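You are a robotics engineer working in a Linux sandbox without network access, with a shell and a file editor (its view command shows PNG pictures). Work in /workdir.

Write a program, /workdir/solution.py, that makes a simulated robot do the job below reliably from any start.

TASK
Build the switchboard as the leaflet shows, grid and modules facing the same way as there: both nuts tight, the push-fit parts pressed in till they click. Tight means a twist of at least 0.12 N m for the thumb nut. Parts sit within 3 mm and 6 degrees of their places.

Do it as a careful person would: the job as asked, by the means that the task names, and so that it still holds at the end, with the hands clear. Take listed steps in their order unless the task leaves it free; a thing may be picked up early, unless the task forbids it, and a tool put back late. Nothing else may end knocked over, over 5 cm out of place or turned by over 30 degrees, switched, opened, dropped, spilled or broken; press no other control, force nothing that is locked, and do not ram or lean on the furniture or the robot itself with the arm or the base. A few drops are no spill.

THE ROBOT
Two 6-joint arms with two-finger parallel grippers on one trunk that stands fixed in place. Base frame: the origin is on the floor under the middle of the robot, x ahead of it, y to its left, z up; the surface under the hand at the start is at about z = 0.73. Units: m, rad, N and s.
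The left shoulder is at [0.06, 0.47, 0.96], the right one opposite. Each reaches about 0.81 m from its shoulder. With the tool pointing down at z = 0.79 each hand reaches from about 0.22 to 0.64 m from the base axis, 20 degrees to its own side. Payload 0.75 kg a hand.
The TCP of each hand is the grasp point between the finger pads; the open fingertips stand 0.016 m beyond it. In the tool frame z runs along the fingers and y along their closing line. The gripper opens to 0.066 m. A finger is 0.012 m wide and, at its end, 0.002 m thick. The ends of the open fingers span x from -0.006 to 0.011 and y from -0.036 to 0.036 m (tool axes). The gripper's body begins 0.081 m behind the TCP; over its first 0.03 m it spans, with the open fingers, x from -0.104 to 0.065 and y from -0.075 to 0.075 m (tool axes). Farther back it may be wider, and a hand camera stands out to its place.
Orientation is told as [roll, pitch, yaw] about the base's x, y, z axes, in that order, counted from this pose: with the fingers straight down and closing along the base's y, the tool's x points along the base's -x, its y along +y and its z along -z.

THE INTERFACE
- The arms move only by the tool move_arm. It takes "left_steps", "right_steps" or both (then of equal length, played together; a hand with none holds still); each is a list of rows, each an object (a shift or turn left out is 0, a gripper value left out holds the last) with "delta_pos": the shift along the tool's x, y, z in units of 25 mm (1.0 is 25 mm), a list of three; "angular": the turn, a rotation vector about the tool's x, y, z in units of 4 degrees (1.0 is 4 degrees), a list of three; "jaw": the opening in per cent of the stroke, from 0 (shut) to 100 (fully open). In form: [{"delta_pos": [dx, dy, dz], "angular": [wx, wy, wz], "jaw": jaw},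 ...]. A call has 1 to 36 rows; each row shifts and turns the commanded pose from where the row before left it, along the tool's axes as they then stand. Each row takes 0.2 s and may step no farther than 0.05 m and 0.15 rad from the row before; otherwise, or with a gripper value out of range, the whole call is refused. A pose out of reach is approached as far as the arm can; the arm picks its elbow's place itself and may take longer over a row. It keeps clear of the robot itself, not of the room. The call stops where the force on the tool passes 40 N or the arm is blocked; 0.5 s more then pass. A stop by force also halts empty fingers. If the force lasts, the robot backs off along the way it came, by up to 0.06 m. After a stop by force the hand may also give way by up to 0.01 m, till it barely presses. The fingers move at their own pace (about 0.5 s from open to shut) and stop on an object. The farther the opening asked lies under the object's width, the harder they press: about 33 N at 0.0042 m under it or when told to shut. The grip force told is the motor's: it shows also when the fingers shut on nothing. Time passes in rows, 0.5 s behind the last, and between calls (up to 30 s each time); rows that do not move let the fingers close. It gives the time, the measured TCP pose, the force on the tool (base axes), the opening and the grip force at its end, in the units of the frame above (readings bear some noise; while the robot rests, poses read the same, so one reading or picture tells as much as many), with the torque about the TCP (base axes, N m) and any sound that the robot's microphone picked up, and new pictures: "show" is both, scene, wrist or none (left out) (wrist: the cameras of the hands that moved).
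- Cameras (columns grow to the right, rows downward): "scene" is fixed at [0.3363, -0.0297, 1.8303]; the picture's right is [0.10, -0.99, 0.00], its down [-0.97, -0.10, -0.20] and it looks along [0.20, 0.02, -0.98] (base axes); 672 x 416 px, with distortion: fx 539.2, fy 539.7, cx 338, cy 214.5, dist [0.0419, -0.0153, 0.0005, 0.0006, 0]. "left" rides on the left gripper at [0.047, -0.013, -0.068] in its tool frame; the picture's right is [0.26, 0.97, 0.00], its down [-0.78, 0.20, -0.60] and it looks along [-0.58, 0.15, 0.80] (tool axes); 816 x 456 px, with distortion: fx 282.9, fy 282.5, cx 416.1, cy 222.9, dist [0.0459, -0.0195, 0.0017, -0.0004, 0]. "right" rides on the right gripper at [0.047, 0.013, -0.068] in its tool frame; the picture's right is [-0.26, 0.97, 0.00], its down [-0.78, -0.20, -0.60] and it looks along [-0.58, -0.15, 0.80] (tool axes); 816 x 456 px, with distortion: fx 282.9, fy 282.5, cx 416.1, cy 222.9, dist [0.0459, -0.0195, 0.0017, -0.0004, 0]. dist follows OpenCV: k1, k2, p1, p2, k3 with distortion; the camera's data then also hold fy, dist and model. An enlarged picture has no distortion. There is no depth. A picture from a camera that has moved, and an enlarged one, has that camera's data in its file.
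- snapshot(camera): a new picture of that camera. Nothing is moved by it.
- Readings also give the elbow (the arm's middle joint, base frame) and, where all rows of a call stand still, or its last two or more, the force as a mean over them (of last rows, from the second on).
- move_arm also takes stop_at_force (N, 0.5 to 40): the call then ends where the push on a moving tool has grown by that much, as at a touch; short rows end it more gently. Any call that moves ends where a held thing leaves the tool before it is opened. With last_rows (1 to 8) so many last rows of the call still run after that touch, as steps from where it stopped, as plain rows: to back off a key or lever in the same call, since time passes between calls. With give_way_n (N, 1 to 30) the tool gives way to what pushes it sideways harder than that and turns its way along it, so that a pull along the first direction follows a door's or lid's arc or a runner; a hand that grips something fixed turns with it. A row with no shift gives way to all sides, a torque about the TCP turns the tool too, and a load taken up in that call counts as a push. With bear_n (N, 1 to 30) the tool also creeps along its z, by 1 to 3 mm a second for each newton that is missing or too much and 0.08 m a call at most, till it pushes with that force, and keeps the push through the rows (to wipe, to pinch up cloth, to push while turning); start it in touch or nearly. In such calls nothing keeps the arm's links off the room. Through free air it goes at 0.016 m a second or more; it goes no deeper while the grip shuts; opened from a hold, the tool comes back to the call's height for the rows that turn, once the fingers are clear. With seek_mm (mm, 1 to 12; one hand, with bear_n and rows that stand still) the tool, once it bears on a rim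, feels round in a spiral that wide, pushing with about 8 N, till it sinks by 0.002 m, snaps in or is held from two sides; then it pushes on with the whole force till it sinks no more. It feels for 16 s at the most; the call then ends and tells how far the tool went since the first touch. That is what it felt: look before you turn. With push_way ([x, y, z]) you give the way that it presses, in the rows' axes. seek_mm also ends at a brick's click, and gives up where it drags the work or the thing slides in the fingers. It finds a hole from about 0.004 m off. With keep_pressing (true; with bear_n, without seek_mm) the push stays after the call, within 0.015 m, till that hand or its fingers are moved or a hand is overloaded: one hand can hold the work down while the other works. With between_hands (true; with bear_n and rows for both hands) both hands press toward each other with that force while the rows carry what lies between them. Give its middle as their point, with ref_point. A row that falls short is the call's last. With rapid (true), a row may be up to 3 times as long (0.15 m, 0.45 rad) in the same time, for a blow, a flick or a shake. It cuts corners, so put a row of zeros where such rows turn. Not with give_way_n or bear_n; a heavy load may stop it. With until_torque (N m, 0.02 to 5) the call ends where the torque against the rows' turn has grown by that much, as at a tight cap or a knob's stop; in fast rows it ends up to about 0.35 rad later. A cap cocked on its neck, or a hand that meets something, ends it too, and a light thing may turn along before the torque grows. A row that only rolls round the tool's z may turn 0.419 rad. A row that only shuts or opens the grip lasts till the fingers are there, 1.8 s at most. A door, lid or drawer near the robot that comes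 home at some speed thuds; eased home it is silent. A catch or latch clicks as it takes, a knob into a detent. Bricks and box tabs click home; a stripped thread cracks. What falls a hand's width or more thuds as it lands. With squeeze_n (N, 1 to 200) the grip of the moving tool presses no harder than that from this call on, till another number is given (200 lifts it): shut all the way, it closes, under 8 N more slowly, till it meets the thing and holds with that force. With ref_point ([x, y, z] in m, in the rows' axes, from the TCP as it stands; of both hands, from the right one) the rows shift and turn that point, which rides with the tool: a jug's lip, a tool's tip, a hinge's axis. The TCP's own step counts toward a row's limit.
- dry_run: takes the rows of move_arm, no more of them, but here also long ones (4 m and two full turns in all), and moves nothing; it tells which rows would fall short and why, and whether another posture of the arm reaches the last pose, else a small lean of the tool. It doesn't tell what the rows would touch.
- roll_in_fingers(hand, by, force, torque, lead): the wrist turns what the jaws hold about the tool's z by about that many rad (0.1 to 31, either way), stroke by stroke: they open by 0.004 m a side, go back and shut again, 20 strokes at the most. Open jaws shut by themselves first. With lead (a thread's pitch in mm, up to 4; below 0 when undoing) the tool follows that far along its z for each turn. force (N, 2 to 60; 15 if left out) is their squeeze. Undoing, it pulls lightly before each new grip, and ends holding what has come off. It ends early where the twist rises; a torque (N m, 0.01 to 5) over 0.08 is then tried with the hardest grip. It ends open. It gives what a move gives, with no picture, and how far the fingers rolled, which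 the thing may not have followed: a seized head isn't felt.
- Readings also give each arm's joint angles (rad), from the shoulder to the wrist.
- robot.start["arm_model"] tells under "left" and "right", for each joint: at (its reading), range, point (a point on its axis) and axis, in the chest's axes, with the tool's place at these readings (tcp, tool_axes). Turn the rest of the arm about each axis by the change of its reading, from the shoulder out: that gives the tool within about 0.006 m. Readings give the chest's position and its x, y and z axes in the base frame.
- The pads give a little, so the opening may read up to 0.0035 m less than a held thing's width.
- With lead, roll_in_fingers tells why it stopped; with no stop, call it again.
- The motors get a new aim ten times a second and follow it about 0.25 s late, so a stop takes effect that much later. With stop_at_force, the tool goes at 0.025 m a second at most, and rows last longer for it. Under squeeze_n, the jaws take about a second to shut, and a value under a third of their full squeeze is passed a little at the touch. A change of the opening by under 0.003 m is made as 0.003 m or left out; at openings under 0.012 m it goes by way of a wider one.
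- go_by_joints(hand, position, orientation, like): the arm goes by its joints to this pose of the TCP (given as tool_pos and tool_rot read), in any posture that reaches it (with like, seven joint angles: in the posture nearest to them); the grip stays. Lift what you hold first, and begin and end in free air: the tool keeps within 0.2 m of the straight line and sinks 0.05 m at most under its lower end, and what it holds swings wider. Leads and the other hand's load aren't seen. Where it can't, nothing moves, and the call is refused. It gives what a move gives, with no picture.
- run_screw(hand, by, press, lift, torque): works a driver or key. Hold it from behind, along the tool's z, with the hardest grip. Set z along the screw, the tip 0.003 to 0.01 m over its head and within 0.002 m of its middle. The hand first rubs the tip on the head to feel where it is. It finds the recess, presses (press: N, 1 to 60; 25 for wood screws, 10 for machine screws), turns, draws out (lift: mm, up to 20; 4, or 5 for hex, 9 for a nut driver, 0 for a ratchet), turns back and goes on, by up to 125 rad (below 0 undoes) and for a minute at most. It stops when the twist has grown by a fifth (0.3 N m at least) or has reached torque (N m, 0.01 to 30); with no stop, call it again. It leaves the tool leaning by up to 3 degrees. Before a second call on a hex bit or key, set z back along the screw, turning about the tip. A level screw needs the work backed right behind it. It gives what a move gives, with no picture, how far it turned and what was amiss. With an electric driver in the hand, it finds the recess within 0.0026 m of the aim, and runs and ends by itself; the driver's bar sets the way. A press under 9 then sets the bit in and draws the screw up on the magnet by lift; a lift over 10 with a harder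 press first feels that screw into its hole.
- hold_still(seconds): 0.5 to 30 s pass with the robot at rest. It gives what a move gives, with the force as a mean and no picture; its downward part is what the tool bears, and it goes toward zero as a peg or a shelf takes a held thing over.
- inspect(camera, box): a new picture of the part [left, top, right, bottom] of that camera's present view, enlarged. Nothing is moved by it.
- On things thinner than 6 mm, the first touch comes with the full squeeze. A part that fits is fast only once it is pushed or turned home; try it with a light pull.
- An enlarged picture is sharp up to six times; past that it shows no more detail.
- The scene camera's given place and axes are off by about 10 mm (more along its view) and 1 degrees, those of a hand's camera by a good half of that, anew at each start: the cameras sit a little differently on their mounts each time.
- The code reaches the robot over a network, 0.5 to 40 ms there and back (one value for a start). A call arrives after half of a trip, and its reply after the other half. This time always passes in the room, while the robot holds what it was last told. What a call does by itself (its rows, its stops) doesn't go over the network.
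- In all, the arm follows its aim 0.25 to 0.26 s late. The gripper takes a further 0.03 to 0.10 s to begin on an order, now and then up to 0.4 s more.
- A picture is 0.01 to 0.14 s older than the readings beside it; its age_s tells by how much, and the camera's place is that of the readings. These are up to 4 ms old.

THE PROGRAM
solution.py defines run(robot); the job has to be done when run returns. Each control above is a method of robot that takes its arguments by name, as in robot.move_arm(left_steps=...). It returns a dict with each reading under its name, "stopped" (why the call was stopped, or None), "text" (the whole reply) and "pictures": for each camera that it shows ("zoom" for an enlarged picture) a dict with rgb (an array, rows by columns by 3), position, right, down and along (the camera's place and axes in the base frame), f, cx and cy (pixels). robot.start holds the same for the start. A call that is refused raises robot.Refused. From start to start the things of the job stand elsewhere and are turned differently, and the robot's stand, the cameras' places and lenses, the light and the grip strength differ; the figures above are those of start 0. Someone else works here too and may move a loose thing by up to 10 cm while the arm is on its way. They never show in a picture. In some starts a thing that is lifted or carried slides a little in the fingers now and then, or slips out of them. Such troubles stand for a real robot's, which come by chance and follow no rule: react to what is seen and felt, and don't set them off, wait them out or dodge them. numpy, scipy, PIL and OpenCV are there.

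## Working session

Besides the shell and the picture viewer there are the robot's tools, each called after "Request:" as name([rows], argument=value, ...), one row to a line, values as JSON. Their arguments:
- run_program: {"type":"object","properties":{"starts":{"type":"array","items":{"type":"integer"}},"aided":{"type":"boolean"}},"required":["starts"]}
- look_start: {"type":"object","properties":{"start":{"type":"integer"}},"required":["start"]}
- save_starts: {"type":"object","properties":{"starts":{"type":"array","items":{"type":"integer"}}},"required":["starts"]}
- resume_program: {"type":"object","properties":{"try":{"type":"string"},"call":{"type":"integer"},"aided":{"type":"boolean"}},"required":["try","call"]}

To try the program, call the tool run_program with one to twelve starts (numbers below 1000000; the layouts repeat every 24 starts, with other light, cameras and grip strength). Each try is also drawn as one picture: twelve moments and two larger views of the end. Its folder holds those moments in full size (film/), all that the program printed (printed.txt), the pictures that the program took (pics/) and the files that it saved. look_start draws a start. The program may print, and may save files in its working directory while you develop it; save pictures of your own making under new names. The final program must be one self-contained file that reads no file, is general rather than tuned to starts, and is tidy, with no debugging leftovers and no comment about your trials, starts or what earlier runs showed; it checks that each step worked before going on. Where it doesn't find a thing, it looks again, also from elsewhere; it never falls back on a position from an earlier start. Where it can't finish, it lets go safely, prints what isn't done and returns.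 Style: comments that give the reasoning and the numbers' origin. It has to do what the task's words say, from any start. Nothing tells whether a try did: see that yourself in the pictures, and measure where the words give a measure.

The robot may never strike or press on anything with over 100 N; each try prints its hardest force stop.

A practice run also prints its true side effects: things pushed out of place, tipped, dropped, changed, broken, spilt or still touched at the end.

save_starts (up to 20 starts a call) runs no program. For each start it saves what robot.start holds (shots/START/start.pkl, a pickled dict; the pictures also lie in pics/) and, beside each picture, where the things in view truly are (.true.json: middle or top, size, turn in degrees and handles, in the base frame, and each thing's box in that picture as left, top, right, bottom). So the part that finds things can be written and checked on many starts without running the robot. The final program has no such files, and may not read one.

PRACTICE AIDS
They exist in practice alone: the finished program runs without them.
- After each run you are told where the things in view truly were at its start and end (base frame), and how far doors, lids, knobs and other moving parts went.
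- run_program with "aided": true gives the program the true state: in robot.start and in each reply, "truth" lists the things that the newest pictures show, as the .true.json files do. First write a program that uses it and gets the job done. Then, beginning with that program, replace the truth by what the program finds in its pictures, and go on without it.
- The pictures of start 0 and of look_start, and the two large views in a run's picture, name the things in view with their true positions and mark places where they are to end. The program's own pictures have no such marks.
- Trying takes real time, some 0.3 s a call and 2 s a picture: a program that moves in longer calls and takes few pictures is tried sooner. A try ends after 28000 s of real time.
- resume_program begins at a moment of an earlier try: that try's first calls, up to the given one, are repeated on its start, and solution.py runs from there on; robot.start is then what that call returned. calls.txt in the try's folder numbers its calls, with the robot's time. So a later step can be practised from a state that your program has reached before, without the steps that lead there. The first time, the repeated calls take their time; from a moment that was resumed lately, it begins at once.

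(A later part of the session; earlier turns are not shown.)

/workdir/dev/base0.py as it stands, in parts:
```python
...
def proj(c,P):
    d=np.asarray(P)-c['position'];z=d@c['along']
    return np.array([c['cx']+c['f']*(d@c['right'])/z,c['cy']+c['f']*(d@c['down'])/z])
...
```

View /workdir/w/a.png

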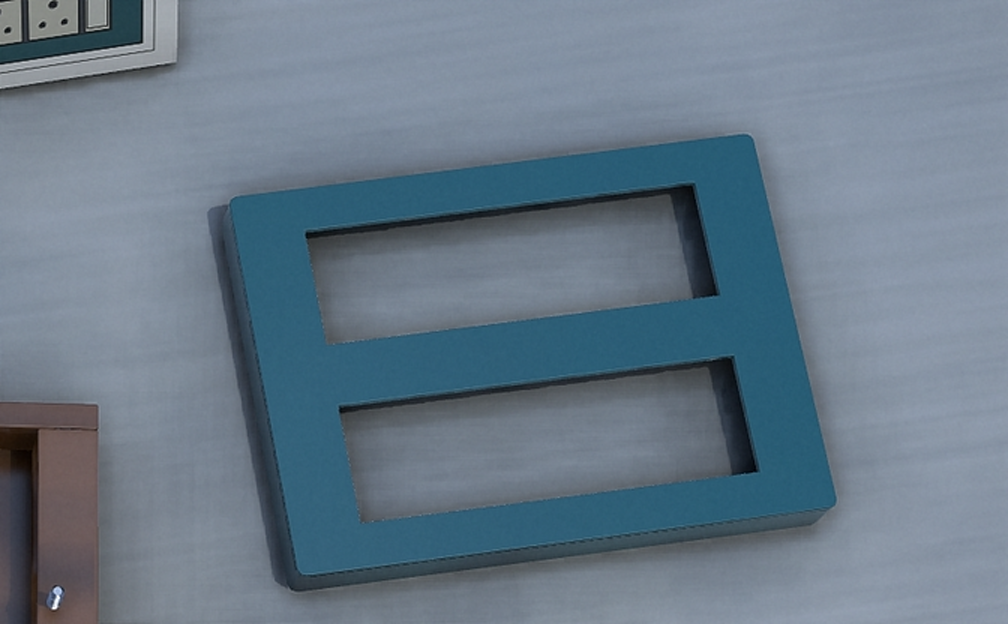

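```bash
cd /workdir && mkdir -p src && cat > src/00_head.py <<'E'
"""Builds the switchboard."""
import itertools

import cv2
import numpy as np
from scipy.spatial import ConvexHull
from scipy.spatial.transform import Rotation

MM = 0.001
DEG = np.pi / 180
TABLE = 0.73  # height of the table top, from the task
UP = np.array([0.0, 0.0, 1.0])


# --------------------------------------------------------------------------------------
# Poses are 4 x 4 matrices; a twist is (shift, rotation vector) about a named point.
# --------------------------------------------------------------------------------------

def turn(vector):
    return cv2.Rodrigues(np.asarray(vector, float))[0]


def turn_of(R):
    return Rotation.from_matrix(R[:3, :3]).as_rotvec()


def rx(a):
    c, s = np.cos(a), np.sin(a)
    return np.array([[1.0, 0, 0], [0, c, -s], [0, s, c]])


def ry(a):
    c, s = np.cos(a), np.sin(a)
    return np.array([[c, 0, s], [0, 1.0, 0], [-s, 0, c]])


def rz(a):
    c, s = np.cos(a), np.sin(a)
    return np.array([[c, -s, 0], [s, c, 0], [0, 0, 1.0]])


def pose(p=(0, 0, 0), R=None):
    T = np.eye(4)
    T[:3, 3] = p
    if R is not None:
        T[:3, :3] = R
    return T


def inv(T):
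    return pose(-T[:3, :3].T @ T[:3, 3], T[:3, :3].T)


def apply(T, points):
    return np.asarray(points, float) @ T[:3, :3].T + T[:3, 3]


def raised(T, dz):
    return pose(UP * dz) @ T


def twist_pose(twist, about):
    R = turn(twist[3:])
    return pose(about + twist[:3] - R @ about, R)


def twist_of(D, about):
    return np.r_[apply(D, about) - about, turn_of(D)]


def yaw_of(T):
    return np.arctan2(T[1, 0] - T[0, 1], T[0, 0] + T[1, 1])


def tilt_of(T):
    return np.arccos(np.clip(T[2, 2], -1, 1))


def wrap(angle, period=2 * np.pi):
    return (angle + period / 2) % period - period / 2


def norm(v):
    return np.linalg.norm(v, axis=-1)


def unit(v):
    return v / np.maximum(norm(v), 1e-12)[..., None]


E
cat > src/10_shape.py <<'E'
# --------------------------------------------------------------------------------------
# Shapes: unions of convex solids that can be ray-cast and whose edges can be looked for.
# --------------------------------------------------------------------------------------

class Solid:
    """A convex solid. `lines` are its straight edges, `rings` its round ones."""

    def __init__(self, corners, colour, lines=(), rings=()):
        self.corners = np.array(corners, float) * MM
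        self.planes = np.unique(ConvexHull(self.corners).equations.round(7), axis=0)
        self.colour = colour
        self.lines = np.array(lines, float).reshape(-1, 2, 3) * MM
        self.rings = np.array(rings, float).reshape(-1, 4) * MM


def prism(outline, z0, z1, colour):
    top = [(x, y, z1) for x, y in outline]
    return Solid(top + [(x, y, z0) for x, y in outline], colour, list(zip(top, top[1:] + top[:1])))


def box(x, y, wide, deep, z0, z1, colour, bevel=0.0, corner=0.0):
    """A rounded edge shows 0.29 of its radius inside of both its faces."""
    def ring(z, inset):
        return [(x + a * (wide / 2 - inset), y + b * (deep / 2 - inset), z)
                for a, b in ((-1, -1), (1, -1), (1, 1), (-1, 1))]
    cut = 0.29 * bevel
    lines = list(zip(ring(z0, 0.29 * corner), ring(z1, 0.29 * corner)))
    for level in ring(z0 + cut, cut), ring(z1 - cut, cut):
        lines += zip(level, level[1:] + level[:1])
    return Solid(ring(z0, 0) + ring(z1, 0), colour, lines)


def cylinder(x, y, across, z0, z1, colour, bevel=0.0):
    angles = np.arange(16) * np.pi / 8
    r, cut = across / 2, 0.29 * bevel
    corners = [(x + r * np.cos(a), y + r * np.sin(a), z) for a in angles for z in (z0, z1)]
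    rings = [(x, y, z1 - cut, r - cut)] + ([(x, y, z0 + cut, r - cut)] if z1 - z0 > 0.5 else [])
    solid = Solid(corners, colour, rings=rings)
    solid.barrel = np.array([x, y, z0 + bevel, z1 - bevel, r]) * MM
    return solid


class Shape:
    def __init__(self, solids, spacing):
        self.solids = solids
        self.planes = np.vstack([s.planes for s in solids])
        self.first = np.cumsum([0] + [len(s.planes) for s in solids])[:-1]
        self.owner = np.repeat(np.arange(len(solids)), [len(s.planes) for s in solids])
        self.colours = np.array([s.colour for s in solids], float)
        corners = np.vstack([s.corners for s in solids])
        self.low, self.high = corners.min(0), corners.max(0)
        self.middle = (self.low + self.high) / 2
        self.radius = norm(corners - self.middle).max()
        self.hull = corners[ConvexHull(corners).vertices]
        self.spacing = spacing * MM
        self.barrels = [s.barrel for s in solids if len(s.rings) == 2 and s.barrel[3] - s.barrel[2] > 3 * MM]
        points, ways = [np.zeros((0, 3))], [np.zeros((0, 3))]
        for solid in solids:
            for a, b in solid.lines:
                length = norm(b - a)
                if length > 2.6 * MM:
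                    n = max(2, round(length / self.spacing + 0.01))
                    rim = min(0.25, 1.0 * MM / length)  # corners are rounded: keep off them
                    share = rim + (1 - 2 * rim) * (np.arange(n) + 0.5) / n
                    points.append(a + np.outer(share, b - a))
                    ways.append(np.tile((b - a) / length, (n, 1)))
            for x, y, z, r in solid.rings:
                n = max(8, round(2 * np.pi * r / min(self.spacing, 2 * MM)))
                c, s = np.cos(np.arange(n) * 2 * np.pi / n), np.sin(np.arange(n) * 2 * np.pi / n)
                points.append(np.c_[x + r * c, y + r * s, np.full(n, z)])
                ways.append(np.c_[-s, c, np.zeros(n)])
        self.points, self.ways = np.vstack(points), np.vstack(ways)

    def edges(self, eye):
        """Edge points with their directions; a cylinder's outline depends on the eye."""
        points, ways = [self.points], [self.ways]
        for x, y, z0, z1, r in self.barrels:
            away = eye[:2] - (x, y)
            spread = np.arccos(min(1.0, r / max(norm(away), 1e-9)))
            n = max(2, round((z1 - z0) / min(self.spacing, 2 * MM)))
            z = z0 + (z1 - z0) * (np.arange(n) + 0.5) / n
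            for a in np.arctan2(away[1], away[0]) + np.array([-spread, spread]):
                points.append(np.c_[np.tile((x + r * np.cos(a), y + r * np.sin(a)), (n, 1)), z])
                ways.append(np.tile(UP, (n, 1)))
        return np.vstack(points), np.vstack(ways)

    def cast(self, eye, rays):
        """Distance, colour and normal where each ray first meets the shape."""
        slope = rays @ self.planes[:, :3].T
        slope[np.abs(slope) < 1e-9] = 1e-9
        t = -(self.planes[:, :3] @ eye + self.planes[:, 3]) / slope
        entries = np.where(slope < 0, t, -np.inf)
        enter = np.maximum.reduceat(entries, self.first, axis=1)
        leave = np.minimum.reduceat(np.where(slope > 0, t, np.inf), self.first, axis=1)
        enter[(enter > leave) | (enter < 0)] = np.inf
        solid = enter.argmin(1)
        face = np.where(self.owner == solid[:, None], entries, -np.inf).argmax(1)
        return enter.min(1), self.colours[solid], self.planes[face, :3]

    def distance(self, points):
        """How far each point is outside the shape at least; below 0 inside."""
        beyond = points @ self.planes[:, :3].T + self.planes[:, 3]
        return np.maximum.reduceat(beyond, self.first, axis=1).min(1)


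E
cat > src/20_vision.py <<'E'
# --------------------------------------------------------------------------------------
# Seeing: a body is a (shape, pose) pair; its edges are looked for where it should be.
# --------------------------------------------------------------------------------------

class Picture:
    def __init__(self, data):
        self.rgb = data["rgb"].astype(np.float32)
        self.size = np.array(self.rgb.shape[1::-1])
        self.f = np.array([data["f"], data.get("fy", data["f"])])
        self.centre = np.array([data["cx"], data["cy"]])
        self.dist = np.array(data.get("dist", np.zeros(5)), float)
        axes = np.array([data["right"], data["down"], data["along"]]).T
        self.T = pose(data["position"], Rotation.from_matrix(axes).as_matrix())
        self.blurs = {}

    @property
    def eye(self):
        return self.T[:3, 3]

    def project(self, points):
        local = (points - self.eye) @ self.T[:3, :3]
        # The lens polynomial folds back far outside the picture, so it is cut off there.
        x, y = np.moveaxis(local[..., :2] / np.maximum(local[..., 2:], 1e-4), -1, 0)
        k1, k2, p1, p2 = self.dist[:4]
        r2 = np.minimum(x * x + y * y, 3.2)
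        grow = 1 + k1 * r2 + k2 * r2 * r2
        cx, cy = np.clip(x, -2, 2), np.clip(y, -2, 2)
        return np.stack([x * grow + 2 * p1 * cx * cy + p2 * (r2 + 2 * cx * cx),
                         y * grow + p1 * (r2 + 2 * cy * cy) + 2 * p2 * cx * cy], -1) * self.f + self.centre

    def rays(self, pixels):
        flat = ((np.asarray(pixels, float) - self.centre) / self.f).reshape(-1, 1, 2)
        flat = cv2.undistortPoints(flat, np.eye(3), self.dist).reshape(-1, 2)
        return unit(np.c_[flat, np.ones(len(flat))]) @ self.T[:3, :3].T

    def inside(self, pixels, margin=2):
        return ((pixels > margin) & (pixels < self.size - 1 - margin)).all(-1)

    def scale(self, point):
        """Metres to a pixel at this point."""
        return max((point - self.eye) @ self.T[:3, 2], 0.02) / self.f[0]

    def blurred(self, sigma):
        sigma = 2 ** (round(2 * np.log2(sigma)) / 2)
        if sigma not in self.blurs:
            self.blurs[sigma] = cv2.GaussianBlur(self.rgb, (0, 0), sigma)
        return self.blurs[sigma]

    def sample(self, pixels, sigma=0.7):
        """The colours at a table (rows, columns, 2) of pixel places."""
        return cv2.remap(self.blurred(sigma), pixels.astype(np.float32), None, cv2.INTER_LINEAR,
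                         borderMode=cv2.BORDER_REPLICATE)


def cast(eye, rays, bodies):
    """Distance, expected colour and index of the body (-1: the table) along each ray."""
    depth = np.where(rays[:, 2] < -0.01, (TABLE - eye[2]) / np.minimum(rays[:, 2], -0.01), 10.0)
    # The table is put 3 mm low so that it cannot swallow a flat part whose pose is a bit off.
    depth += 3 * MM
    colour = np.tile(np.array(TABLE_GREY, float), (len(rays), 1))
    which = np.full(len(rays), -1)
    for i, (shape, T) in enumerate(bodies):
        to = apply(T, shape.middle) - eye
        near = np.flatnonzero(to @ to - np.maximum(rays @ to, 0) ** 2 < shape.radius ** 2)
        if len(near):
            t, own, normal = shape.cast(apply(inv(T), eye), rays[near] @ T[:3, :3])
            hit = t < depth[near]
            # The light comes from above: upright faces have about 0.65 of a top's brightness.
            shade = 0.65 + 0.35 * (normal[hit] @ T[2, :3])
            depth[near[hit]], colour[near[hit]], which[near[hit]] = t[hit], own[hit] * shade[:, None], i
    return depth, colour, which


class Edges:
    """The edge points of `bodies` that should show in a picture, with the step in colour at each."""

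    def __init__(self, picture, bodies, others=(), contrast=0.16):
        self.picture = picture
        eye = picture.eye
        points, ways, owner = [], [], []
        for i, (shape, T) in enumerate(bodies):
            p, w = shape.edges(apply(inv(T), eye))
            points.append(apply(T, p))
            ways.append(w @ T[:3, :3].T)
            owner.append(np.full(len(p), i))
        points, ways, owner = np.vstack(points), np.vstack(ways), np.concatenate(owner)
        across = np.cross(unit(points - eye), ways)
        index = np.flatnonzero(picture.inside(picture.project(points), 4) & (norm(across) > 0.3))
        points, across = points[index], unit(across[index])
        far = norm(points - eye)
        step = np.maximum(0.5 * MM, 1.2 * far / picture.f[0])
        sides = np.vstack([points - across * step[:, None], points + across * step[:, None]])
        depth, colour, which = (a.reshape(2, len(points), *a.shape[1:])
                                for a in cast(eye, unit(sides - eye), list(bodies) + list(others)))
        jump = (colour[1] - colour[0]) / (colour.mean(0) + 15)
        slack = 1.5 * MM + 4 * step
        shown = (depth.min(0) > far - slack) & (which == owner[index]).any(0)
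        # Where a thing meets the table its shadow blurs the edge, so those edges count little.
        foot = (which < 0).any(0) & (points[:, 2] < TABLE + 1.5 * MM)
        keep = shown & (norm(jump) > contrast * np.sqrt(3))
        self.index = index[keep]
        self.points, self.ways, self.owner = points[keep], ways[self.index], owner[self.index]
        self.across, self.jump = across[keep], jump[keep]
        self.beside = np.where(which[0] == owner[index], which[1], which[0])[keep]
        self.weight = np.where(foot[keep], 0.25, 1.0)

    def __len__(self):
        return len(self.points)

    def placed(self, D):
        """Points, pixels and the edges' normals in the picture, with the bodies moved by D."""
        points = apply(D, self.points)
        pixels = self.picture.project(points)
        along = unit(self.picture.project(points + self.ways @ D[:3, :3].T * 1e-4) - pixels)
        return points, pixels, np.c_[-along[:, 1], along[:, 0]]

    def responses(self, pixels, normals, reach):
        """How well the picture steps as expected (1: fully) at offsets along each normal."""
        pace = max(0.5, reach / 10)
        gap = max(2, round(1.0 / pace))
        offsets = np.arange(-round(reach / pace) - gap, round(reach / pace) + gap + 1) * pace
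        line = pixels[:, None] + offsets[:, None] * normals[:, None]
        side = normals[:, None, ::-1] * (1.5, -1.5)
        profile = sum(self.picture.sample(line + k * side, max(0.7, 0.7 * pace)) for k in (-1, 0, 1)) / 3
        rise = (profile[:, 2 * gap:] - profile[:, :-2 * gap]) / (profile.mean(1, keepdims=True) + 15)
        size = norm(self.jump)
        return offsets[gap:-gap], np.einsum("nkc,nc->nk", rise, self.jump / (size * np.minimum(size, 1.0))[:, None])

    def measure(self, D, reach):
        """For each point: how many pixels along its normal the edge is, and how clear it is (0 to 1)."""
        points, pixels, normals = self.placed(D)
        offsets, response = self.responses(pixels, normals, reach)
        peak = (response[:, 1:-1] >= response[:, :-2]) & (response[:, 1:-1] > response[:, 2:])
        liking = np.minimum(response[:, 1:-1], 0.6) * np.exp(-(offsets[1:-1] / reach) ** 2)
        best = np.where(peak, liking, -9).argmax(1)
        rows = np.arange(len(best))
        a, b, c = (response[rows, best + k] for k in range(3))
        fine = np.clip(0.5 * (a - c) / np.minimum(a - 2 * b + c, -1e-6), -0.5, 0.5)
        clear = np.clip((b - 0.05) / 0.15, 0, 1) * peak[rows, best] * self.picture.inside(pixels)
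        return points, normals, offsets[best + 1] + fine * (offsets[1] - offsets[0]), clear

    def slopes(self, points, normals, about):
        """Pixels along each normal for a unit of each part of a twist."""
        pixels = self.picture.project(points)
        shift = np.stack([((self.picture.project(points + e * 1e-5) - pixels) * normals).sum(1) * 1e5
                          for e in np.eye(3)], 1)
        return np.c_[shift, np.cross(points - about, shift)]


class Fit:
    """The motion D that lays edges onto their pictures, the share that agree, and D's certainty."""

    def __init__(self, edge_sets, about, prior, reach, start=None):
        """`prior`: spreads of the twist about `about`; `reach`: how far off (m) the edges may be."""
        self.D = np.eye(4) if start is None else start
        self.score, self.count, self.info = 0.0, 0, np.zeros((6, 6))
        edge_sets = [e for e in edge_sets if len(e) >= 6]
        if not edge_sets:
            return
        hold = np.diag(1 / np.asarray(prior, float) ** 2)
        reaches = np.array([max(reach / e.picture.scale(about), 3.0) for e in edge_sets])
        base = np.concatenate([e.weight for e in edge_sets])
        last = 0
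        while last < 2:
            last += reaches.max() <= 3.0
            J, off, clear, noise = [], [], [], []
            for edges, pixels in zip(edge_sets, reaches):
                points, normals, found, sure = edges.measure(self.D, pixels)
                J.append(edges.slopes(points, normals, about))
                off.append(found)
                clear.append(sure)
                # Edges are found to 0.4 pixels, and the shapes are true to 0.12 mm.
                noise.append(np.maximum(np.hypot(0.4, 0.12 * MM * norm(J[-1][:, :3])), pixels / 8))
            J, off, clear, noise = np.vstack(J), *map(np.concatenate, (off, clear, noise))
            so_far, change = twist_of(self.D, about), np.zeros(6)
            for width in 6, 4, 3, 2, 2, 2:
                miss = (off - J @ change) / noise
                # Neighbouring points err together: about six count as one measurement.
                weight = base * clear / (1 + (miss / width) ** 2) ** 2 / noise ** 2 / 6
                self.info = J.T @ (J * weight[:, None])
                change = np.linalg.solve(self.info + hold, J.T @ (weight * off) - hold @ so_far)
            self.D = twist_pose(change, about) @ self.D
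            reaches = np.maximum(reaches * 0.6, 3.0)
        self.agree = clear * np.exp(-0.5 * (miss / 2.5) ** 2)
        self.count = float(base @ self.agree)
        self.score = self.count / base.sum()


def slide(edges, about, radius, turns=(0.0,), keep=1):
    """Coarse search: the best motions along the table (within `radius`, by these turns) with their scores."""
    picture = edges.picture
    if len(edges) < 6:
        return []
    pace = max(1.0, max(1.2 * MM, radius / 14) / picture.scale(about))
    pick = np.arange(0, len(edges), 1 + len(edges) // 160)
    middle = picture.project(about)
    span = int(np.ceil(radius / picture.scale(about) / pace))
    placed = [edges.placed(twist_pose(np.r_[0, 0, 0, 0, 0, a], about))[1:] for a in turns]
    extent = min(max(np.abs(p[pick] - middle).max() for p, _ in placed), 2 * picture.size.max())
    half = int(extent / pace) + span + 3
    lattice = middle + pace * np.stack(np.meshgrid(*[np.arange(-half, half + 1)] * 2), -1)
    patch = np.log(picture.sample(lattice, 0.7 * pace) + 15)
    slope = np.concatenate(np.gradient(patch, axis=(1, 0)), 2) * picture.inside(lattice)[..., None]
    slope = slope.reshape(-1, 6)
    shifts = np.array([s for s in itertools.product(range(-span, span + 1), repeat=2) if np.hypot(*s) <= span + 0.5])
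    size = norm(edges.jump[pick])
    hue = edges.jump[pick] / (size * np.minimum(size, 1.0))[:, None]
    weight = edges.weight[pick] / edges.weight[pick].sum()
    stride = np.array([1, 2 * half + 1])
    scores = []
    for pixels, normals in placed:
        cells = np.clip(np.round((pixels[pick] - middle) / pace).astype(int) + half, span, 2 * half - span)
        wanted = (normals[pick, :, None] * hue[:, None]).reshape(-1, 6).astype(np.float32)
        response = np.einsum("nkc,nc->nk", slope[(cells @ stride)[:, None] + shifts @ stride], wanted)
        scores.append(weight @ np.clip(response / 0.22, -0.5, 1))
    scores, found = np.array(scores), []
    for _ in range(keep):
        i, j = np.unravel_index(scores.argmax(), scores.shape)
        ray = picture.rays(middle + pace * shifts[j])[0]
        there = picture.eye + ray * (about[2] - picture.eye[2]) / min(ray[2], -0.05)
        found.append((float(scores[i, j]), twist_pose(np.r_[there - about, 0, 0, turns[i]], about)))
        scores[np.ix_(np.abs(wrap(np.array(turns) - turns[i])) < 25 * DEG, norm(shifts - shifts[j]) < 2.5)] = -1
    return found


E
cat > dev/geo.py <<'E'
TABLE_GREY=(128,138,151)
WHITE=(178,186,196);DARK=(58,62,74);RED=(158,52,62);BLACK=(38,42,49);BRASS=(180,150,60);WOOD=(100,78,76);SLATE=(62,70,88);TEAL=(47,96,120);BROWN=(115,85,75);STEEL=(160,170,195)
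P0=dict(
 case=dict(W=204,D=152,H=34,iw=160,id=132,fl=6,sx=86,sd=6,sh=51,ky=27,ow=68,od=20,kw=63,kd=15,kh=13,tx=30,tw=13,t0=67,t1=75),
 grid=dict(W=194,D=142,H=3.5,ry=34,wd=40.5,w1=20.7,w2=42.8,u0=-62,u1=-36.5,u2=-11,u3=25.5,u4=62,l0=-62,l1=-24.5,l2=24.5,l3=62,hx=86,hd=6.8,rw=100,rd=12,rh=14,tx=30,tw=13,t0=58,t1=66),
 cover=dict(W=201,D=149,H=22,th=3,ww=149,wd=46,ry=34),
 bar=dict(W=60,D=12,H=15,p=12,d=6,h=16),
 nut=dict(d=16,H=11,b=7),
 knob=dict(d=25,H=14),
 outlet=dict(W=45,D=44,H=30,z=13,bw=41.5,bd=39.5,ay=11,ad=7.5,bx=9.5,by=-8,d=6),
 regulator=dict(W=45,D=44,H=30,z=13,bw=41.5,bd=39.5,r=17,a=55,d0=1.6,d1=3.0,sd=6,sh=38),
 switch=dict(W=23,D=44,H=30,z=13,bw=19.5,bd=39.5,my=14,mw=8,md=3.5,mz=34,rw=17,rd=36),
 pilot=dict(W=23,D=44,H=30,z=13,bw=19.5,bd=39.5,mw=13,md=26,mz=32),
 fuse=dict(W=23,D=44,H=30,z=13,bw=19.5,bd=39.5,mw=13,md=29,mz=33),
)
def make(n,p):
    class A: pass
    a=A();a.__dict__.update(p)
    if n=='case':
        s=[box(0,0,a.W,a.D,0,a.fl,WOOD)]
        for g in (-1,1):
            s+=[box(g*(a.W+a.iw)/4,0,(a.W-a.iw)/2,a.D,0,a.H,WOOD,.5,.5),box(0,g*(a.D+a.id)/4,a.iw,(a.D-a.id)/2,0,a.H,WOOD,.5,.5),cylinder(g*a.sx,0,a.sd,a.H,a.sh,STEEL)]
            s+=[prism([(g*a.tx-a.tw/2,a.t0),(g*a.tx+a.tw/2,a.t0),(g*a.tx,a.t1)],a.H,a.H+.2,WHITE)]
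            c=RED if g>0 else BLACK
            for k in (-1,1):
                s+=[box(k*(a.ow+a.kw)/4,g*a.ky,(a.ow-a.kw)/2,a.kd,a.fl,a.kh,c),box(0,g*a.ky+k*(a.od+a.kd)/4,a.kw,(a.od-a.kd)/2,a.fl,a.kh,c)]
        return Shape(s,4)
    if n=='grid':
        s=[box(0,0,a.W,2*a.ry-a.wd,0,a.H,SLATE),box(0,0,a.rw,a.rd,a.H,a.rh,SLATE,.8,.8)]
        for g,row in ((1,[(a.u0,a.w1),(a.u1,a.w1),(a.u2,a.w1),(a.u3,a.w2),(a.u4,a.w1)]),(-1,[(a.l0,a.w1),(a.l1,a.w2),(a.l2,a.w2),(a.l3,a.w1)])):
            e=a.ry+a.wd/2
            s+=[box(0,g*(e+a.D/2)/2,a.W,a.D/2-e,0,a.H,SLATE)]
            xs=[-a.W/2]+[x+k*w/2 for x,w in row for k in (-1,1)]+[a.W/2]
            s+=[box((x0+x1)/2,g*a.ry,x1-x0,a.wd,0,a.H,SLATE) for x0,x1 in zip(xs[::2],xs[1::2])]
            s+=[cylinder(g*a.hx,0,a.hd,a.H-.1,a.H+.05,BLACK)]
            s+=[prism([(g*a.tx-a.tw/2,a.t0),(g*a.tx+a.tw/2,a.t0),(g*a.tx,a.t1)],a.H,a.H+.2,WHITE)]
        return Shape(s,4)
    if n=='cover':
        z=a.H-a.th;e=a.ry+a.wd/2
        s=[box(0,0,a.ww,2*a.ry-a.wd,z,a.H,TEAL)]
        for g in (-1,1):
            s+=[box(0,g*(e+a.D/2)/2,a.ww,a.D/2-e,z,a.H,TEAL),box(g*(a.W+a.ww)/4,0,(a.W-a.ww)/2,a.D,z,a.H,TEAL,0,3),box(g*(a.W/2-1.25),0,2.5,a.D,0,z,TEAL,0,3),box(0,g*(a.D/2-1.25),a.W-5,2.5,0,z,TEAL)]
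        return Shape(s,4)
    if 'bar' in n: return Shape([box(0,0,a.W,a.D,0,a.H,(140,60,68) if 'red' in n else (52,57,68),.5,.5)]+[cylinder(k*a.p,0,a.d,a.H,a.h,BRASS,.4) for k in range(-2,3)],2)
    if n=='nut': return Shape([cylinder(0,0,a.d,0,a.H,BRASS,1.),cylinder(0,0,a.b,a.H-.1,a.H+.05,(70,58,25))],1.2)
    if n=='knob': return Shape([cylinder(0,0,a.d,0,a.H,BROWN,2)],1.5)
    s=[box(0,0,a.W,a.D,a.z,a.H,WHITE,.5,1.5),box(0,0,a.bw,a.bd,0,a.z,DARK,.5,1.)]
    if n=='outlet': s+=[cylinder(x,y,d,a.H,a.H+.1,BLACK) for x,y,d in ((0,a.ay,a.ad),(a.bx,a.by,a.d),(-a.bx,a.by,a.d))]
    if n=='regulator': s+=[cylinder(a.r*np.sin(k*a.a*DEG),a.r*np.cos(k*a.a*DEG),a.d0+(a.d1-a.d0)*(k+2)/4,a.H,a.H+.1,BLACK) for k in range(-2,3)]+[cylinder(0,0,a.sd,a.H,a.sh,(135,148,175),.8)]
    if n=='switch': s+=[box(0,a.my,a.mw,a.md,a.mz-.4,a.mz,RED),Solid([(x*a.rw/2,y*a.rd/2,z) for x in(-1,1) for y in(-1,1) for z in (a.H,a.H+2.2+1.6*y)],WHITE)]
    if n in('pilot','fuse'): s+=[box(0,0,a.mw,a.md,a.H,a.mz,RED if n=='pilot' else BLACK,.5)]
    return Shape(s,2)
def overlay(pic,edges,D,agree=None,k=1):
    im=cv2.resize(pic.rgb.astype(np.uint8)[:,:,::-1],None,fx=k,fy=k,interpolation=cv2.INTER_CUBIC)
    _,px,nr=edges.placed(D)
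    for i,(p,n) in enumerate(zip(px,nr)):
        p=(p+.5)*k-.5;t=np.array([n[1],-n[0]])*1.5
        c=(0,255,0) if agree is None or agree[i]>.5 else (0,0,255)
        if np.abs(p).max()<5000: cv2.line(im,tuple(np.round((p-t)*16).astype(int)),tuple(np.round((p+t)*16).astype(int)),c,1,cv2.LINE_AA,4)
    return im
def tile(ims,n,size=None):
    if size: ims=[cv2.resize(i,size,interpolation=cv2.INTER_AREA) for i in ims]
    ims=list(ims)
    while len(ims)%n: ims.append(ims[0]*0)
    return np.vstack([np.hstack(ims[i:i+n]) for i in range(0,len(ims),n)])
E
cat > w/geo1.py <<'E'
import pickle,time
exec(''.join(open(f).read() for f in ['src/00_head.py','src/10_shape.py','src/20_vision.py','dev/geo.py']))
np.set_printoptions(precision=2,suppress=True,linewidth=200)
def short(n):
    for k in ('case','grid','cover','knob','nut','outlet','regulator','switch m','pilot','fuse'):
        if k in n: return k.split()[0]
    return n.split()[0]+' bar'
V=[]
for run in ('006_start13','006_start16','006_start19','005_start13'):
    L=pickle.load(open(f'runs/{run}/log.pkl','rb'))
    for l in L[1:]:
        if l['h']!='scene': continue
        t=[t for t in L[0]['truth'] if t['name']==l['tag']]
        t=t[0] if t else dict(centre=[.69,-.27],yaw=-90)
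        V.append((short(l['tag']),Picture(l['pic']),pose([*t['centre'][:2],TABLE],rz(t['yaw']*DEG)),False))
L=pickle.load(open('runs/007_start13/log.pkl','rb'))
Z=[l for l in L if l['tag']!='full']
for i,n,x,y,a in [(0,'pilot',.547,-.253,-102),(2,'cover',.685,-.278,-91),(3,'cover',.685,-.278,-91),(4,'regulator',.559,-.174,-85),(5,'nut',.463,-.086,0),(6,'black bar',.508,-.064,-89),(8,'case',.624,0,-100),(9,'outlet',.396,.173,-80),(11,'switch',.467,.262,-108),(12,'switch',.607,.226,-105),(13,'grid',.722,.231,-89)]:
    V.append((n,Picture(Z[i]['pic']),pose([x,y,TABLE],rz(a*DEG)),True))
ims=[];out=[]
for n,pic,T,hand in V:
    sh=make(n,P0[n.split()[-1]]);t0=time.time()
    about=apply(T,sh.middle)
    e=Edges(pic,[(sh,T)])
    best=None
    for sc,D in slide(e,about,.012 if hand else .05 if n=='cover' else .03,np.radians(np.arange(-20,21,2) if n=='cover' and not hand else [-4,-2,0,2,4]),3):
        T1=D@T
        for r in (.006 if sh.radius>.05 else .003,.0015):
            e=Edges(pic,[(sh,T1)]);f=Fit([e],apply(T1,sh.middle),[.02,.02,.01,.05,.05,.1] if hand else [.02,.02,.01,.015,.015,.1],r)
            # move the camera instead of the part
            T1=f.D@T1
        if best is None or f.score>best[0].score: best=(f,e,T1,sc)
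    f,e,T1,sc=best
    print(n,hand,len(e),'%.2f %.2f'%(sc,f.score),twist_of(T1@inv(T),about)*[1e3,1e3,1e3,57,57,57],'%.2fs'%(time.time()-t0))
    if hand: ims.append(overlay(pic,e,f.D,f.agree))
    pic.blurs={};out.append((n,pic.__dict__,T,T1,hand,f.score))
cv2.imwrite('w/a.png',tile(ims,3,(653,365)))
pickle.dump(out,open('w/views.pkl','wb'))
E
python3 w/geo1.py
```

```text
case False 550 0.40 0.60 [-11.13   6.11   8.03   1.78  -4.5   -0.28] 0.25s
grid False 971 0.31 0.61 [-4.94  2.35  2.52  1.38  1.35 -0.66] 0.28s
red bar False 162 0.84 0.76 [-5.97  7.41 -0.42 -0.01 -0.09 -0.51] 0.08s
black bar False 162 0.66 0.67 [ -3.75   4.6  -20.59  -0.01   0.33  -1.28] 0.09s
nut False 58 1.00 0.86 [-7.19  7.41 -1.52  0.07  0.1  -3.98] 0.07s
pilot False 125 0.76 0.88 [ -8.7    5.67 -13.79   1.67   0.07  -0.69] 0.08s
switch False 153 0.87 0.96 [-1.57  3.45  1.61  0.99  0.56 -0.75] 0.09s
regulator False 140 0.77 0.86 [ -8.21   5.34 -11.85   2.17  -0.55  -0.82] 0.10s
fuse False 163 0.79 0.82 [-10.28   6.52 -12.4    1.4   -0.34  -0.22] 0.08s
outlet False 118 1.00 0.96 [-2.27  6.12  0.56 -0.26  0.12 -0.38] 0.09s
knob False 42 0.83 0.41 [-8.23  6.9  -2.17 -0.02  0.02 -0.  ] 0.06s
cover False 559 0.64 0.60 [-15.12  -4.83 -13.43   1.35  -0.5   -1.24] 0.21s
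case False 748 0.86 0.78 [-21.87   7.71  -1.65  -0.21   0.41   0.99] 0.26s
grid False 739 0.70 0.74 [-28.49   8.61  -2.98  -0.15   0.58   0.82] 0.26s
red bar False 161 0.78 0.88 [-17.45  14.85 -16.08   0.54   1.59   1.01] 0.09s
black bar False 209 0.87 0.83 [-21.61   3.47   1.36  -1.15  -0.84   0.45] 0.10s
nut False 78 0.78 0.76 [-21.91   1.06   5.08  -0.43   0.36  -1.97] 0.08s
pilot False 187 0.79 0.88 [-22.83   3.74   9.21  -0.3    1.26   1.04] 0.09s
switch False 150 0.88 0.92 [-38.56 -10.9   12.47  -1.48   1.24   2.24] 0.08s
regulator False 237 0.78 0.84 [-24.56   2.05   8.66  -0.2    1.     1.15] 0.12s
fuse False 198 0.78 0.86 [-18.55   2.92   5.46  -0.2    0.3    1.42] 0.10s
outlet False 209 0.97 0.88 [-30.74  -6.57   9.06  -1.17   0.45   1.55] 0.10s
knob False 32 0.57 0.56 [-16.08   5.69  -0.25   0.02   0.09  -1.97] 0.07s
cover False 593 0.55 0.58 [-21.66 -11.89  11.43   0.04   1.     2.45] 0.24s
case False 658 0.51 0.68 [18.26 18.24 -9.69  0.86 -0.41  1.78] 0.26s
grid False 807 0.54 0.61 [ 7.16 22.19 -0.06  0.42  0.5   1.11] 0.27s
red bar False 164 0.92 0.82 [ 18.84  10.44 -17.93   0.05   1.13   1.61] 0.09s
black bar False 85 0.86 0.76 [ 20.08  11.65 -17.05   0.32   1.03   1.79] 0.09s
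nut False 78 0.93 0.79 [19.12 18.04 -6.01  0.74  0.32  3.98] 0.07s
pilot False 192 0.36 0.91 [19.13 28.89 -0.88  1.58  0.21  1.32] 0.08s
switch False 118 0.94 0.91 [ 7.18 16.33  1.06  0.27  0.21  1.33] 0.09s
regulator False 198 0.77 0.88 [18.38 23.86 -3.6   1.34  0.16  1.07] 0.10s
fuse False 181 0.35 0.88 [19.78 31.69  3.62  1.81 -0.28  2.05] 0.08s
outlet False 142 0.95 0.96 [11.51 13.53 -8.39  1.57 -0.86  2.15] 0.10s
knob False 30 0.54 0.47 [20.24 21.27 -0.32  0.01  0.09  1.99] 0.06s
cover False 520 0.59 0.59 [ 38.04  37.86 -11.71   0.44  -0.43   1.65] 0.21s
case False 629 0.66 0.68 [-5.47  3.96 -5.27  1.07  0.9  -0.69] 0.27s
grid False 799 0.45 0.66 [-4.52  2.52  1.16  1.62  1.17 -0.59] 0.30s
pilot True 153 0.38 0.82 [ 7.06 -9.58 -8.37  2.34  0.18 -4.07] 0.12s
cover True 445 0.45 0.55 [ -6.54 -12.76  -6.43   2.46   0.95  -4.14] 0.19s
cover True 469 0.37 0.40 [ 2.08  1.75 -7.2   2.52  1.82 -3.22] 0.17s
regulator True 171 0.39 0.71 [ 2.94 -3.6  -9.75  4.15  0.93 -2.23] 0.08s
nut True 60 0.88 0.73 [  6.99   1.88 -10.04  -1.54   3.24  -2.18] 0.08s
black bar True 156 0.74 0.65 [ 6.89 -1.5  -7.73  1.93  0.26 -4.88] 0.08s
case True 747 0.26 0.28 [  1.18 -11.75  -0.49   0.34  -0.45  -0.24] 0.17s
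outlet True 166 0.70 0.61 [-1.96  6.39 -0.07 -0.99  1.14  2.45] 0.07s
switch True 139 0.89 0.79 [-8.03  6.39 -1.92 -1.69  0.98  1.91] 0.07s
switch True 144 0.54 0.85 [-1.06  3.36 -2.17 -2.27  1.12  1.09] 0.06s
grid True 685 0.33 0.57 [-0.06  3.2  -1.08 -1.84 -0.56  0.22] 0.19s
```

View /workdir/w/a.png

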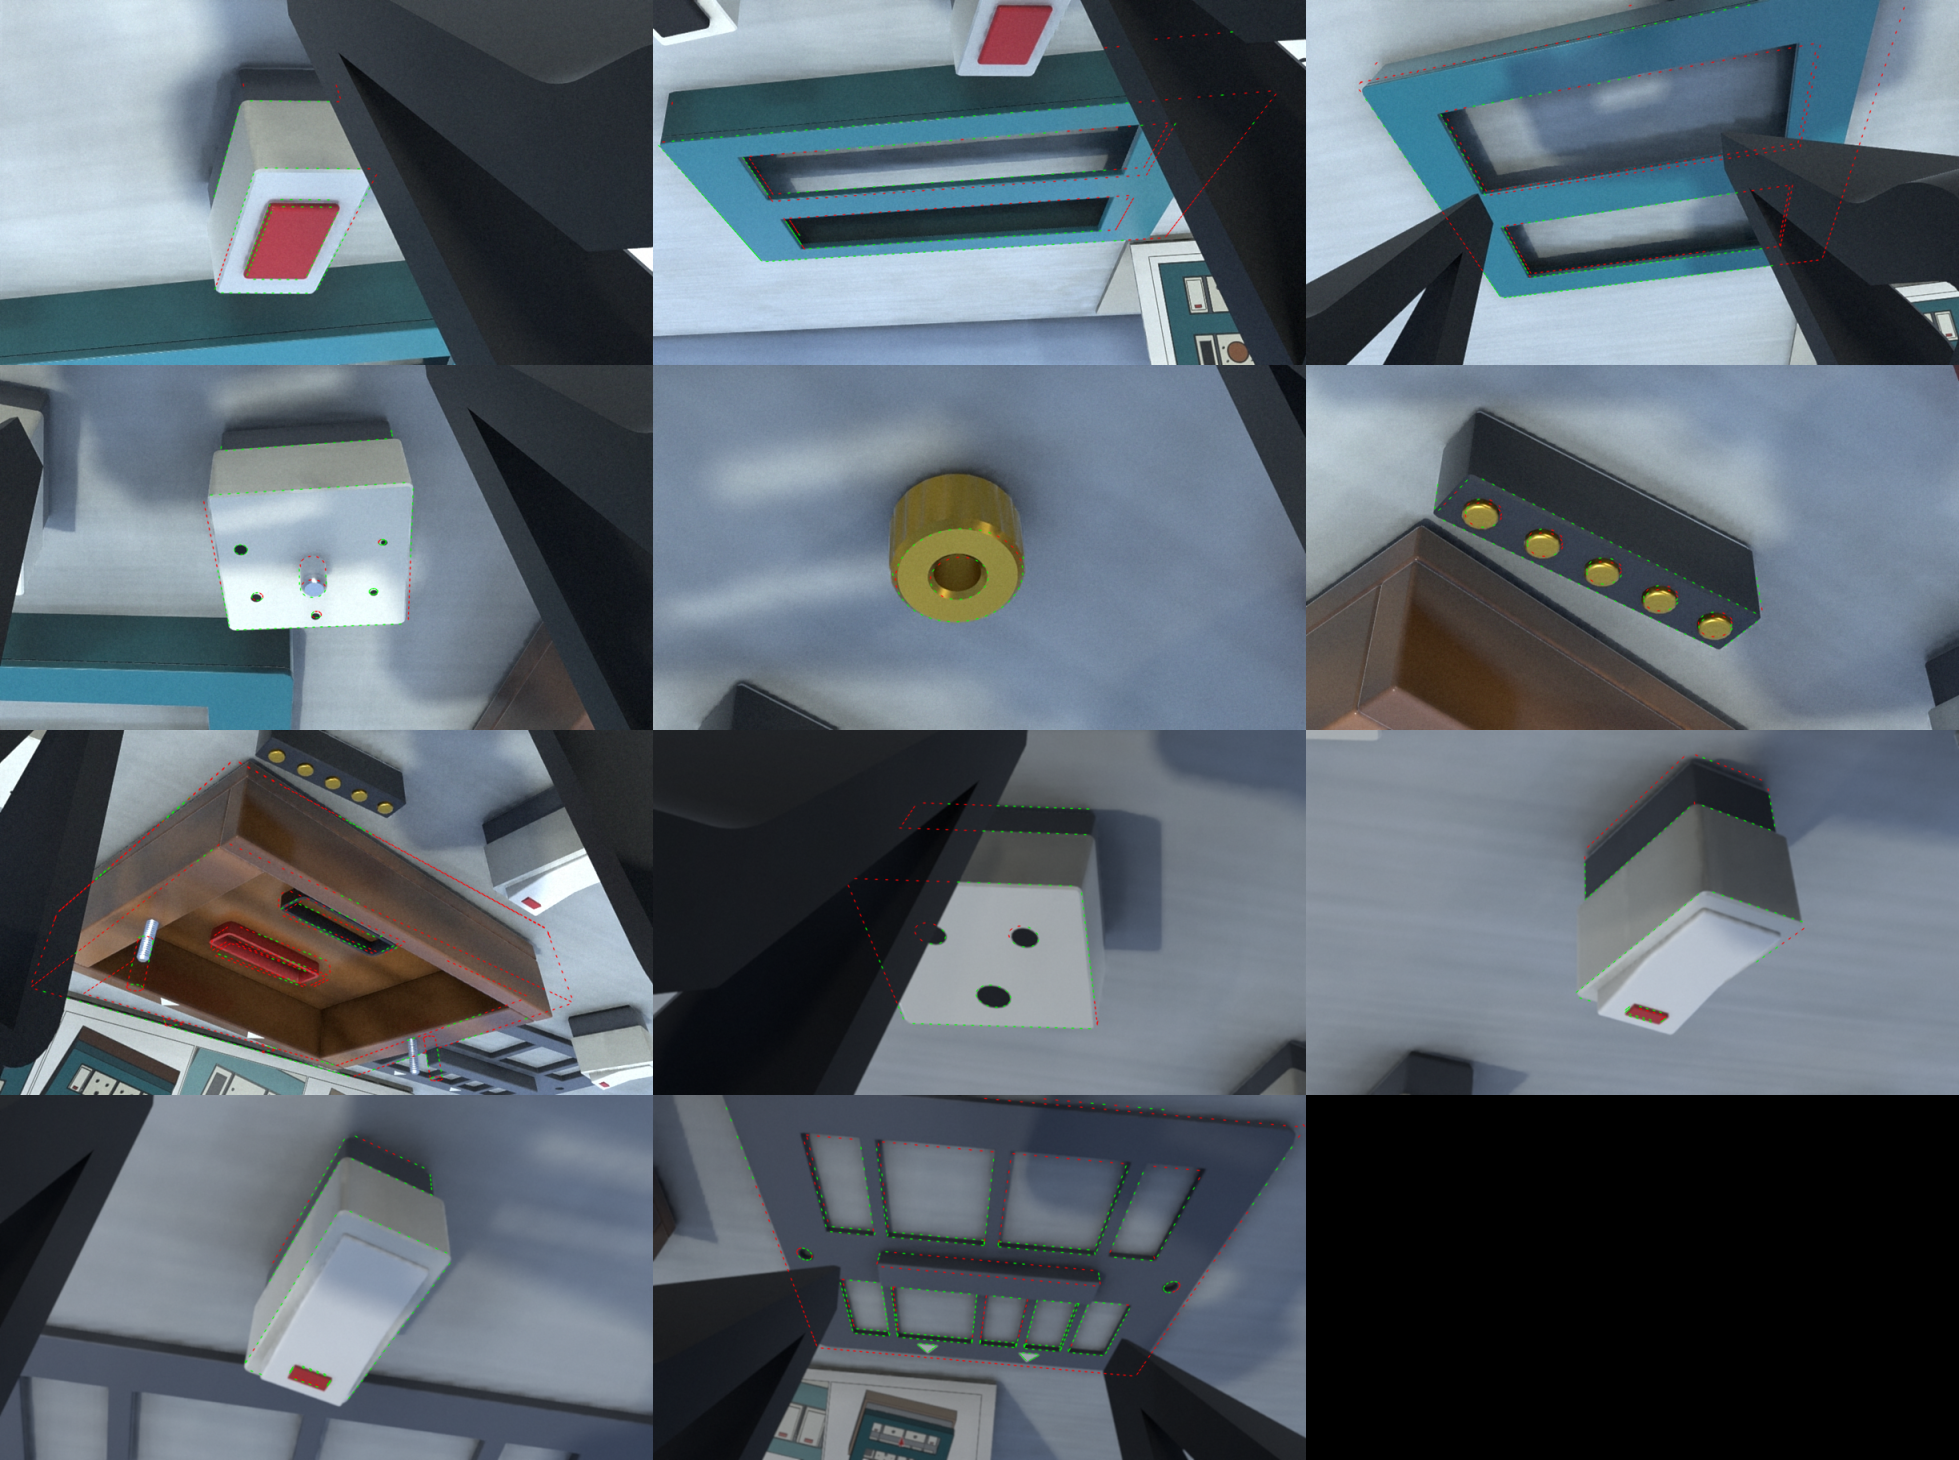

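```bash
cd /workdir && cat > w/geo2.py <<'E'
import pickle,time,copy,sys
exec(''.join(open(f).read() for f in ['src/00_head.py','src/10_shape.py','src/20_vision.py','dev/geo.py']))
np.set_printoptions(precision=2,suppress=True,linewidth=200)
V=[]
for n,d,T,T1,hand,sc in pickle.load(open('w/views.pkl','rb')):
    pic=Picture.__new__(Picture);pic.__dict__=d
    V.append(dict(n=n,k=n.split()[-1],pic=pic,T=T,T1=T1,hand=hand,cam=None if hand else tuple(pic.eye.round(3))))
P=copy.deepcopy(P0)
P['cover'].update(W=197,D=146,ww=146)
cams={}
for c in set(v['cam'] for v in V if v['cam']):
    vs=[v for v in V if v['cam']==c and v['k']!='cover']
    from scipy.optimize import least_squares
    about=np.array([.55,0,.75])
    def res(x):
        D=twist_pose(x,about)
        return np.concatenate([(v['pic'].project(apply(D@v['T'],[0,0,.015]))-v['pic'].project(apply(v['T1'],[0,0,.015]))) for v in vs]+[x/.02])
    x=least_squares(res,np.zeros(6),loss='soft_l1').x;cams[c]=twist_pose(x,about);print(x*[1e3,1e3,1e3,57,57,57])
    for v in V:
        if v['cam']==c and v['k']=='cover':
            Tt=inv(cams[c])@v['T1'];eye=apply(inv(cams[c]),v['pic'].eye);top=apply(Tt,[0,0,.022]);top=eye+(top-eye)*(.752-eye[2])/(top-eye)[2]
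            v['T']=pose([*top[:2],TABLE],rz(yaw_of(Tt)))
for v in V: v['T0']=v['T'].copy()
known={'case':'W D sh','grid':'W D rh','bar':'W D h','nut':'d H','knob':'d H','outlet':'W D H','regulator':'W D sh','switch':'W D','pilot':'W D mz','fuse':'W D mz','cover':'H'}
idx={};N=0
for k in P:
    for a in P[k]:
        key=(k,a)
        if k in('regulator','switch','pilot','fuse') and a in('H','z','D','bd'): idx[key]=idx['outlet',a]
        elif k in('pilot','fuse') and a in ('W','bw'): idx[key]=idx['switch',a]
        elif k=='regulator' and a in ('W','bw'): idx[key]=idx['outlet',a]
        else: idx[key]=N;N+=1
for c in cams: idx[c]=N;N+=6
for i,v in enumerate(V): idx[i]=N;N+=6
for it,reach in enumerate([7,7,5,5,4,3,3,10,7,5,4,3,3,3]):
    H=np.eye(N)*1e-6;g=np.zeros(N);sc=[]
    sh={};dsh={}
    for n in set(v['n'] for v in V):
        k=n.split()[-1];sh[n]=make(n,P[k]);dsh[n]={a:make(n,dict(P[k],**{a:P[k][a]+1e-4})) for a in P[k]}
    for i,v in enumerate(V):
        pic=v['pic'];s=sh[v['n']]
        if v['hand'] and it<7: H[idx[i]:idx[i]+6,idx[i]:idx[i]+6]+=np.eye(6);continue
        if v['hand'] and it==7:
            best=None
            starts=[v['T1']]+[twist_pose(np.r_[.004,-.006,-.008,.04,.015,-.06]+np.random.randn(6)*[.003,.003,.002,.01,.01,.02],v['T'][:3,3])@v['T'] for _ in range(8 if s.radius>.05 else 0)]
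            for T1 in starts:
                for r in (.008 if s.radius>.05 else .002,.003,.001):
                    f=Fit([Edges(pic,[(s,T1)])],apply(T1,s.middle),[.02,.02,.01,.05,.05,.1],r);T1=f.D@T1
                if best is None or f.score>best[0]: best=(f.score,T1)
            v['T1']=best[1]
        T=v['T1'] if v['hand'] else cams[v['cam']]@v['T']
        e=Edges(pic,[(s,T)]);pts,nr,off,clear=e.measure(np.eye(4),reach)
        Jp=e.slopes(pts,nr,T[:3,3]);cols=list(range(idx[i],idx[i]+6));J=[Jp]
        if not v['hand']: J.append(e.slopes(pts,nr,about));cols+=range(idx[v['cam']],idx[v['cam']]+6)
        eye=apply(inv(T),pic.eye);p0=s.edges(eye)[0]
        for a,s2 in dsh[v['n']].items():
            p1=s2.edges(eye)[0]
            if len(p1)!=len(p0): continue
            J.append((((p1-p0)[e.index]@T[:3,:3].T)*Jp[:,:3]).sum(1,keepdims=True)/1e-4);cols.append(idx[v['k'],a])
        J=np.hstack(J);w=e.weight*clear/(1+(off/(reach/3))**2)/.5**2/4
        H[np.ix_(cols,cols)]+=J.T@(J*w[:,None]);g[cols]+=J.T@(w*off)
        sg=np.array([.02,.02,.02,.1,.1,.1] if v['hand'] else [.01,.01,1e-5,1e-4,1e-4,.05] if v['k']=='cover' else [4e-4,4e-4,1e-5,1e-4,1e-4,.006])
        r=range(idx[i],idx[i]+6);H[r,r]+=1/sg**2
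        if not v['hand']: g[r]-=twist_of(v['T']@inv(v['T0']),v['T0'][:3,3])/sg**2
        v['agree']=clear*(abs(off)<1.2);v['e']=e
    for k in P:
        for a in P[k]:
            s_=.25 if a in known[k].split() else 3
            H[idx[k,a],idx[k,a]]+=1/s_**2;g[idx[k,a]]-=(P[k][a]-P0[k][a])/s_**2
    x=np.linalg.solve(H,g)
    for k in P:
        for a in P[k]: P[k][a]+=x[idx[k,a]]
    for c in cams: cams[c]=twist_pose(x[idx[c]:idx[c]+6],about)@cams[c]
    for i,v in enumerate(V):
        key='T1' if v['hand'] else 'T';v[key]=twist_pose(x[idx[i]:idx[i]+6],v[key][:3,3])@v[key]
for k in P: print(k,' '.join('%s=%.2f'%kv for kv in P[k].items()))
print([(v['k'],round(float(v['agree'].mean()),2)) for v in V])
pickle.dump(P,open('w/P.pkl','wb'))
cv2.imwrite('w/a.png',tile([overlay(v['pic'],v['e'],np.eye(4),v['agree']) for v in V if v['hand'] and v['k'] in('case','cover','grid')],2,(734,410)))
E
python3 w/geo2.py
```

```text
[-5.21  5.11 -8.59  1.22  0.22 -0.7 ]
[-23.     5.96  -1.8   -0.29   0.41   1.21]
[17.12 17.64 -9.3   0.88 -0.19  1.61]
case W=203.70 D=151.72 H=36.33 iw=159.98 id=131.50 fl=10.05 sx=85.90 sd=3.99 sh=50.75 ky=27.98 ow=67.02 od=19.01 kw=61.94 kd=14.45 kh=16.52 tx=30.01 tw=12.75 t0=66.74 t1=75.14
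grid W=194.64 D=141.74 H=3.97 ry=34.96 wd=42.05 w1=20.51 w2=43.04 u0=-62.64 u1=-36.92 u2=-11.16 u3=25.97 u4=62.55 l0=-62.70 l1=-24.47 l2=24.76 l3=62.44 hx=85.96 hd=6.60 rw=100.48 rd=14.54 rh=13.65 tx=29.96 tw=12.79 t0=59.96 t1=68.30
cover W=201.51 D=149.67 H=21.72 th=14.67 ww=150.03 wd=45.55 ry=34.98
bar W=59.76 D=11.78 H=15.41 p=12.01 d=5.46 h=16.65
nut d=15.81 H=11.04 b=7.14
knob d=23.89 H=14.22
outlet W=44.80 D=44.21 H=29.83 z=12.12 bw=41.57 bd=41.32 ay=11.14 ad=7.45 bx=9.49 by=-7.85 d=5.48
regulator W=44.80 D=44.21 H=29.83 z=12.12 bw=41.57 bd=41.32 r=17.57 a=54.59 d0=1.27 d1=2.89 sd=5.97 sh=37.86
switch W=22.92 D=44.21 H=29.83 z=12.12 bw=19.61 bd=41.32 my=13.68 mw=8.08 md=3.89 mz=34.33 rw=17.00 rd=36.00
pilot W=22.92 D=44.21 H=29.83 z=12.12 bw=19.61 bd=41.32 mw=13.43 md=25.67 mz=32.09
fuse W=22.92 D=44.21 H=29.83 z=12.12 bw=19.61 bd=41.32 mw=13.65 md=30.02 mz=33.04
[('case', 0.81), ('grid', 0.84), ('bar', 0.97), ('bar', 0.87), ('nut', 0.9), ('pilot', 0.99), ('switch', 0.94), ('regulator', 0.95), ('fuse', 0.99), ('outlet', 1.0), ('knob', 0.56), ('cover', 0.71), ('case', 0.92), ('grid', 0.94), ('bar', 0.95), ('bar', 0.81), ('nut', 0.64), ('pilot', 1.0), ('switch', 0.94), ('regulator', 0.97), ('fuse', 0.9), ('outlet', 0.8), ('knob', 0.73), ('cover', 0.87), ('case', 0.92), ('grid', 0.54), ('bar', 1.0), ('bar', 1.0), ('nut', 0.68), ('pilot', 0.94), ('switch', 0.78), ('regulator', 0.96), ('fuse', 0.97), ('outlet', 0.98), ('knob', 0.5), ('cover', 0.82), ('case', 0.82), ('grid', 0.85), ('pilot', 0.72), ('cover', 0.73), ('cover', 0.71), ('regulator', 0.87), ('nut', 0.56), ('bar', 0.68), ('case', 0.69), ('outlet', 0.64), ('switch', 0.86), ('switch', 0.85), ('grid', 0.66)]
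```

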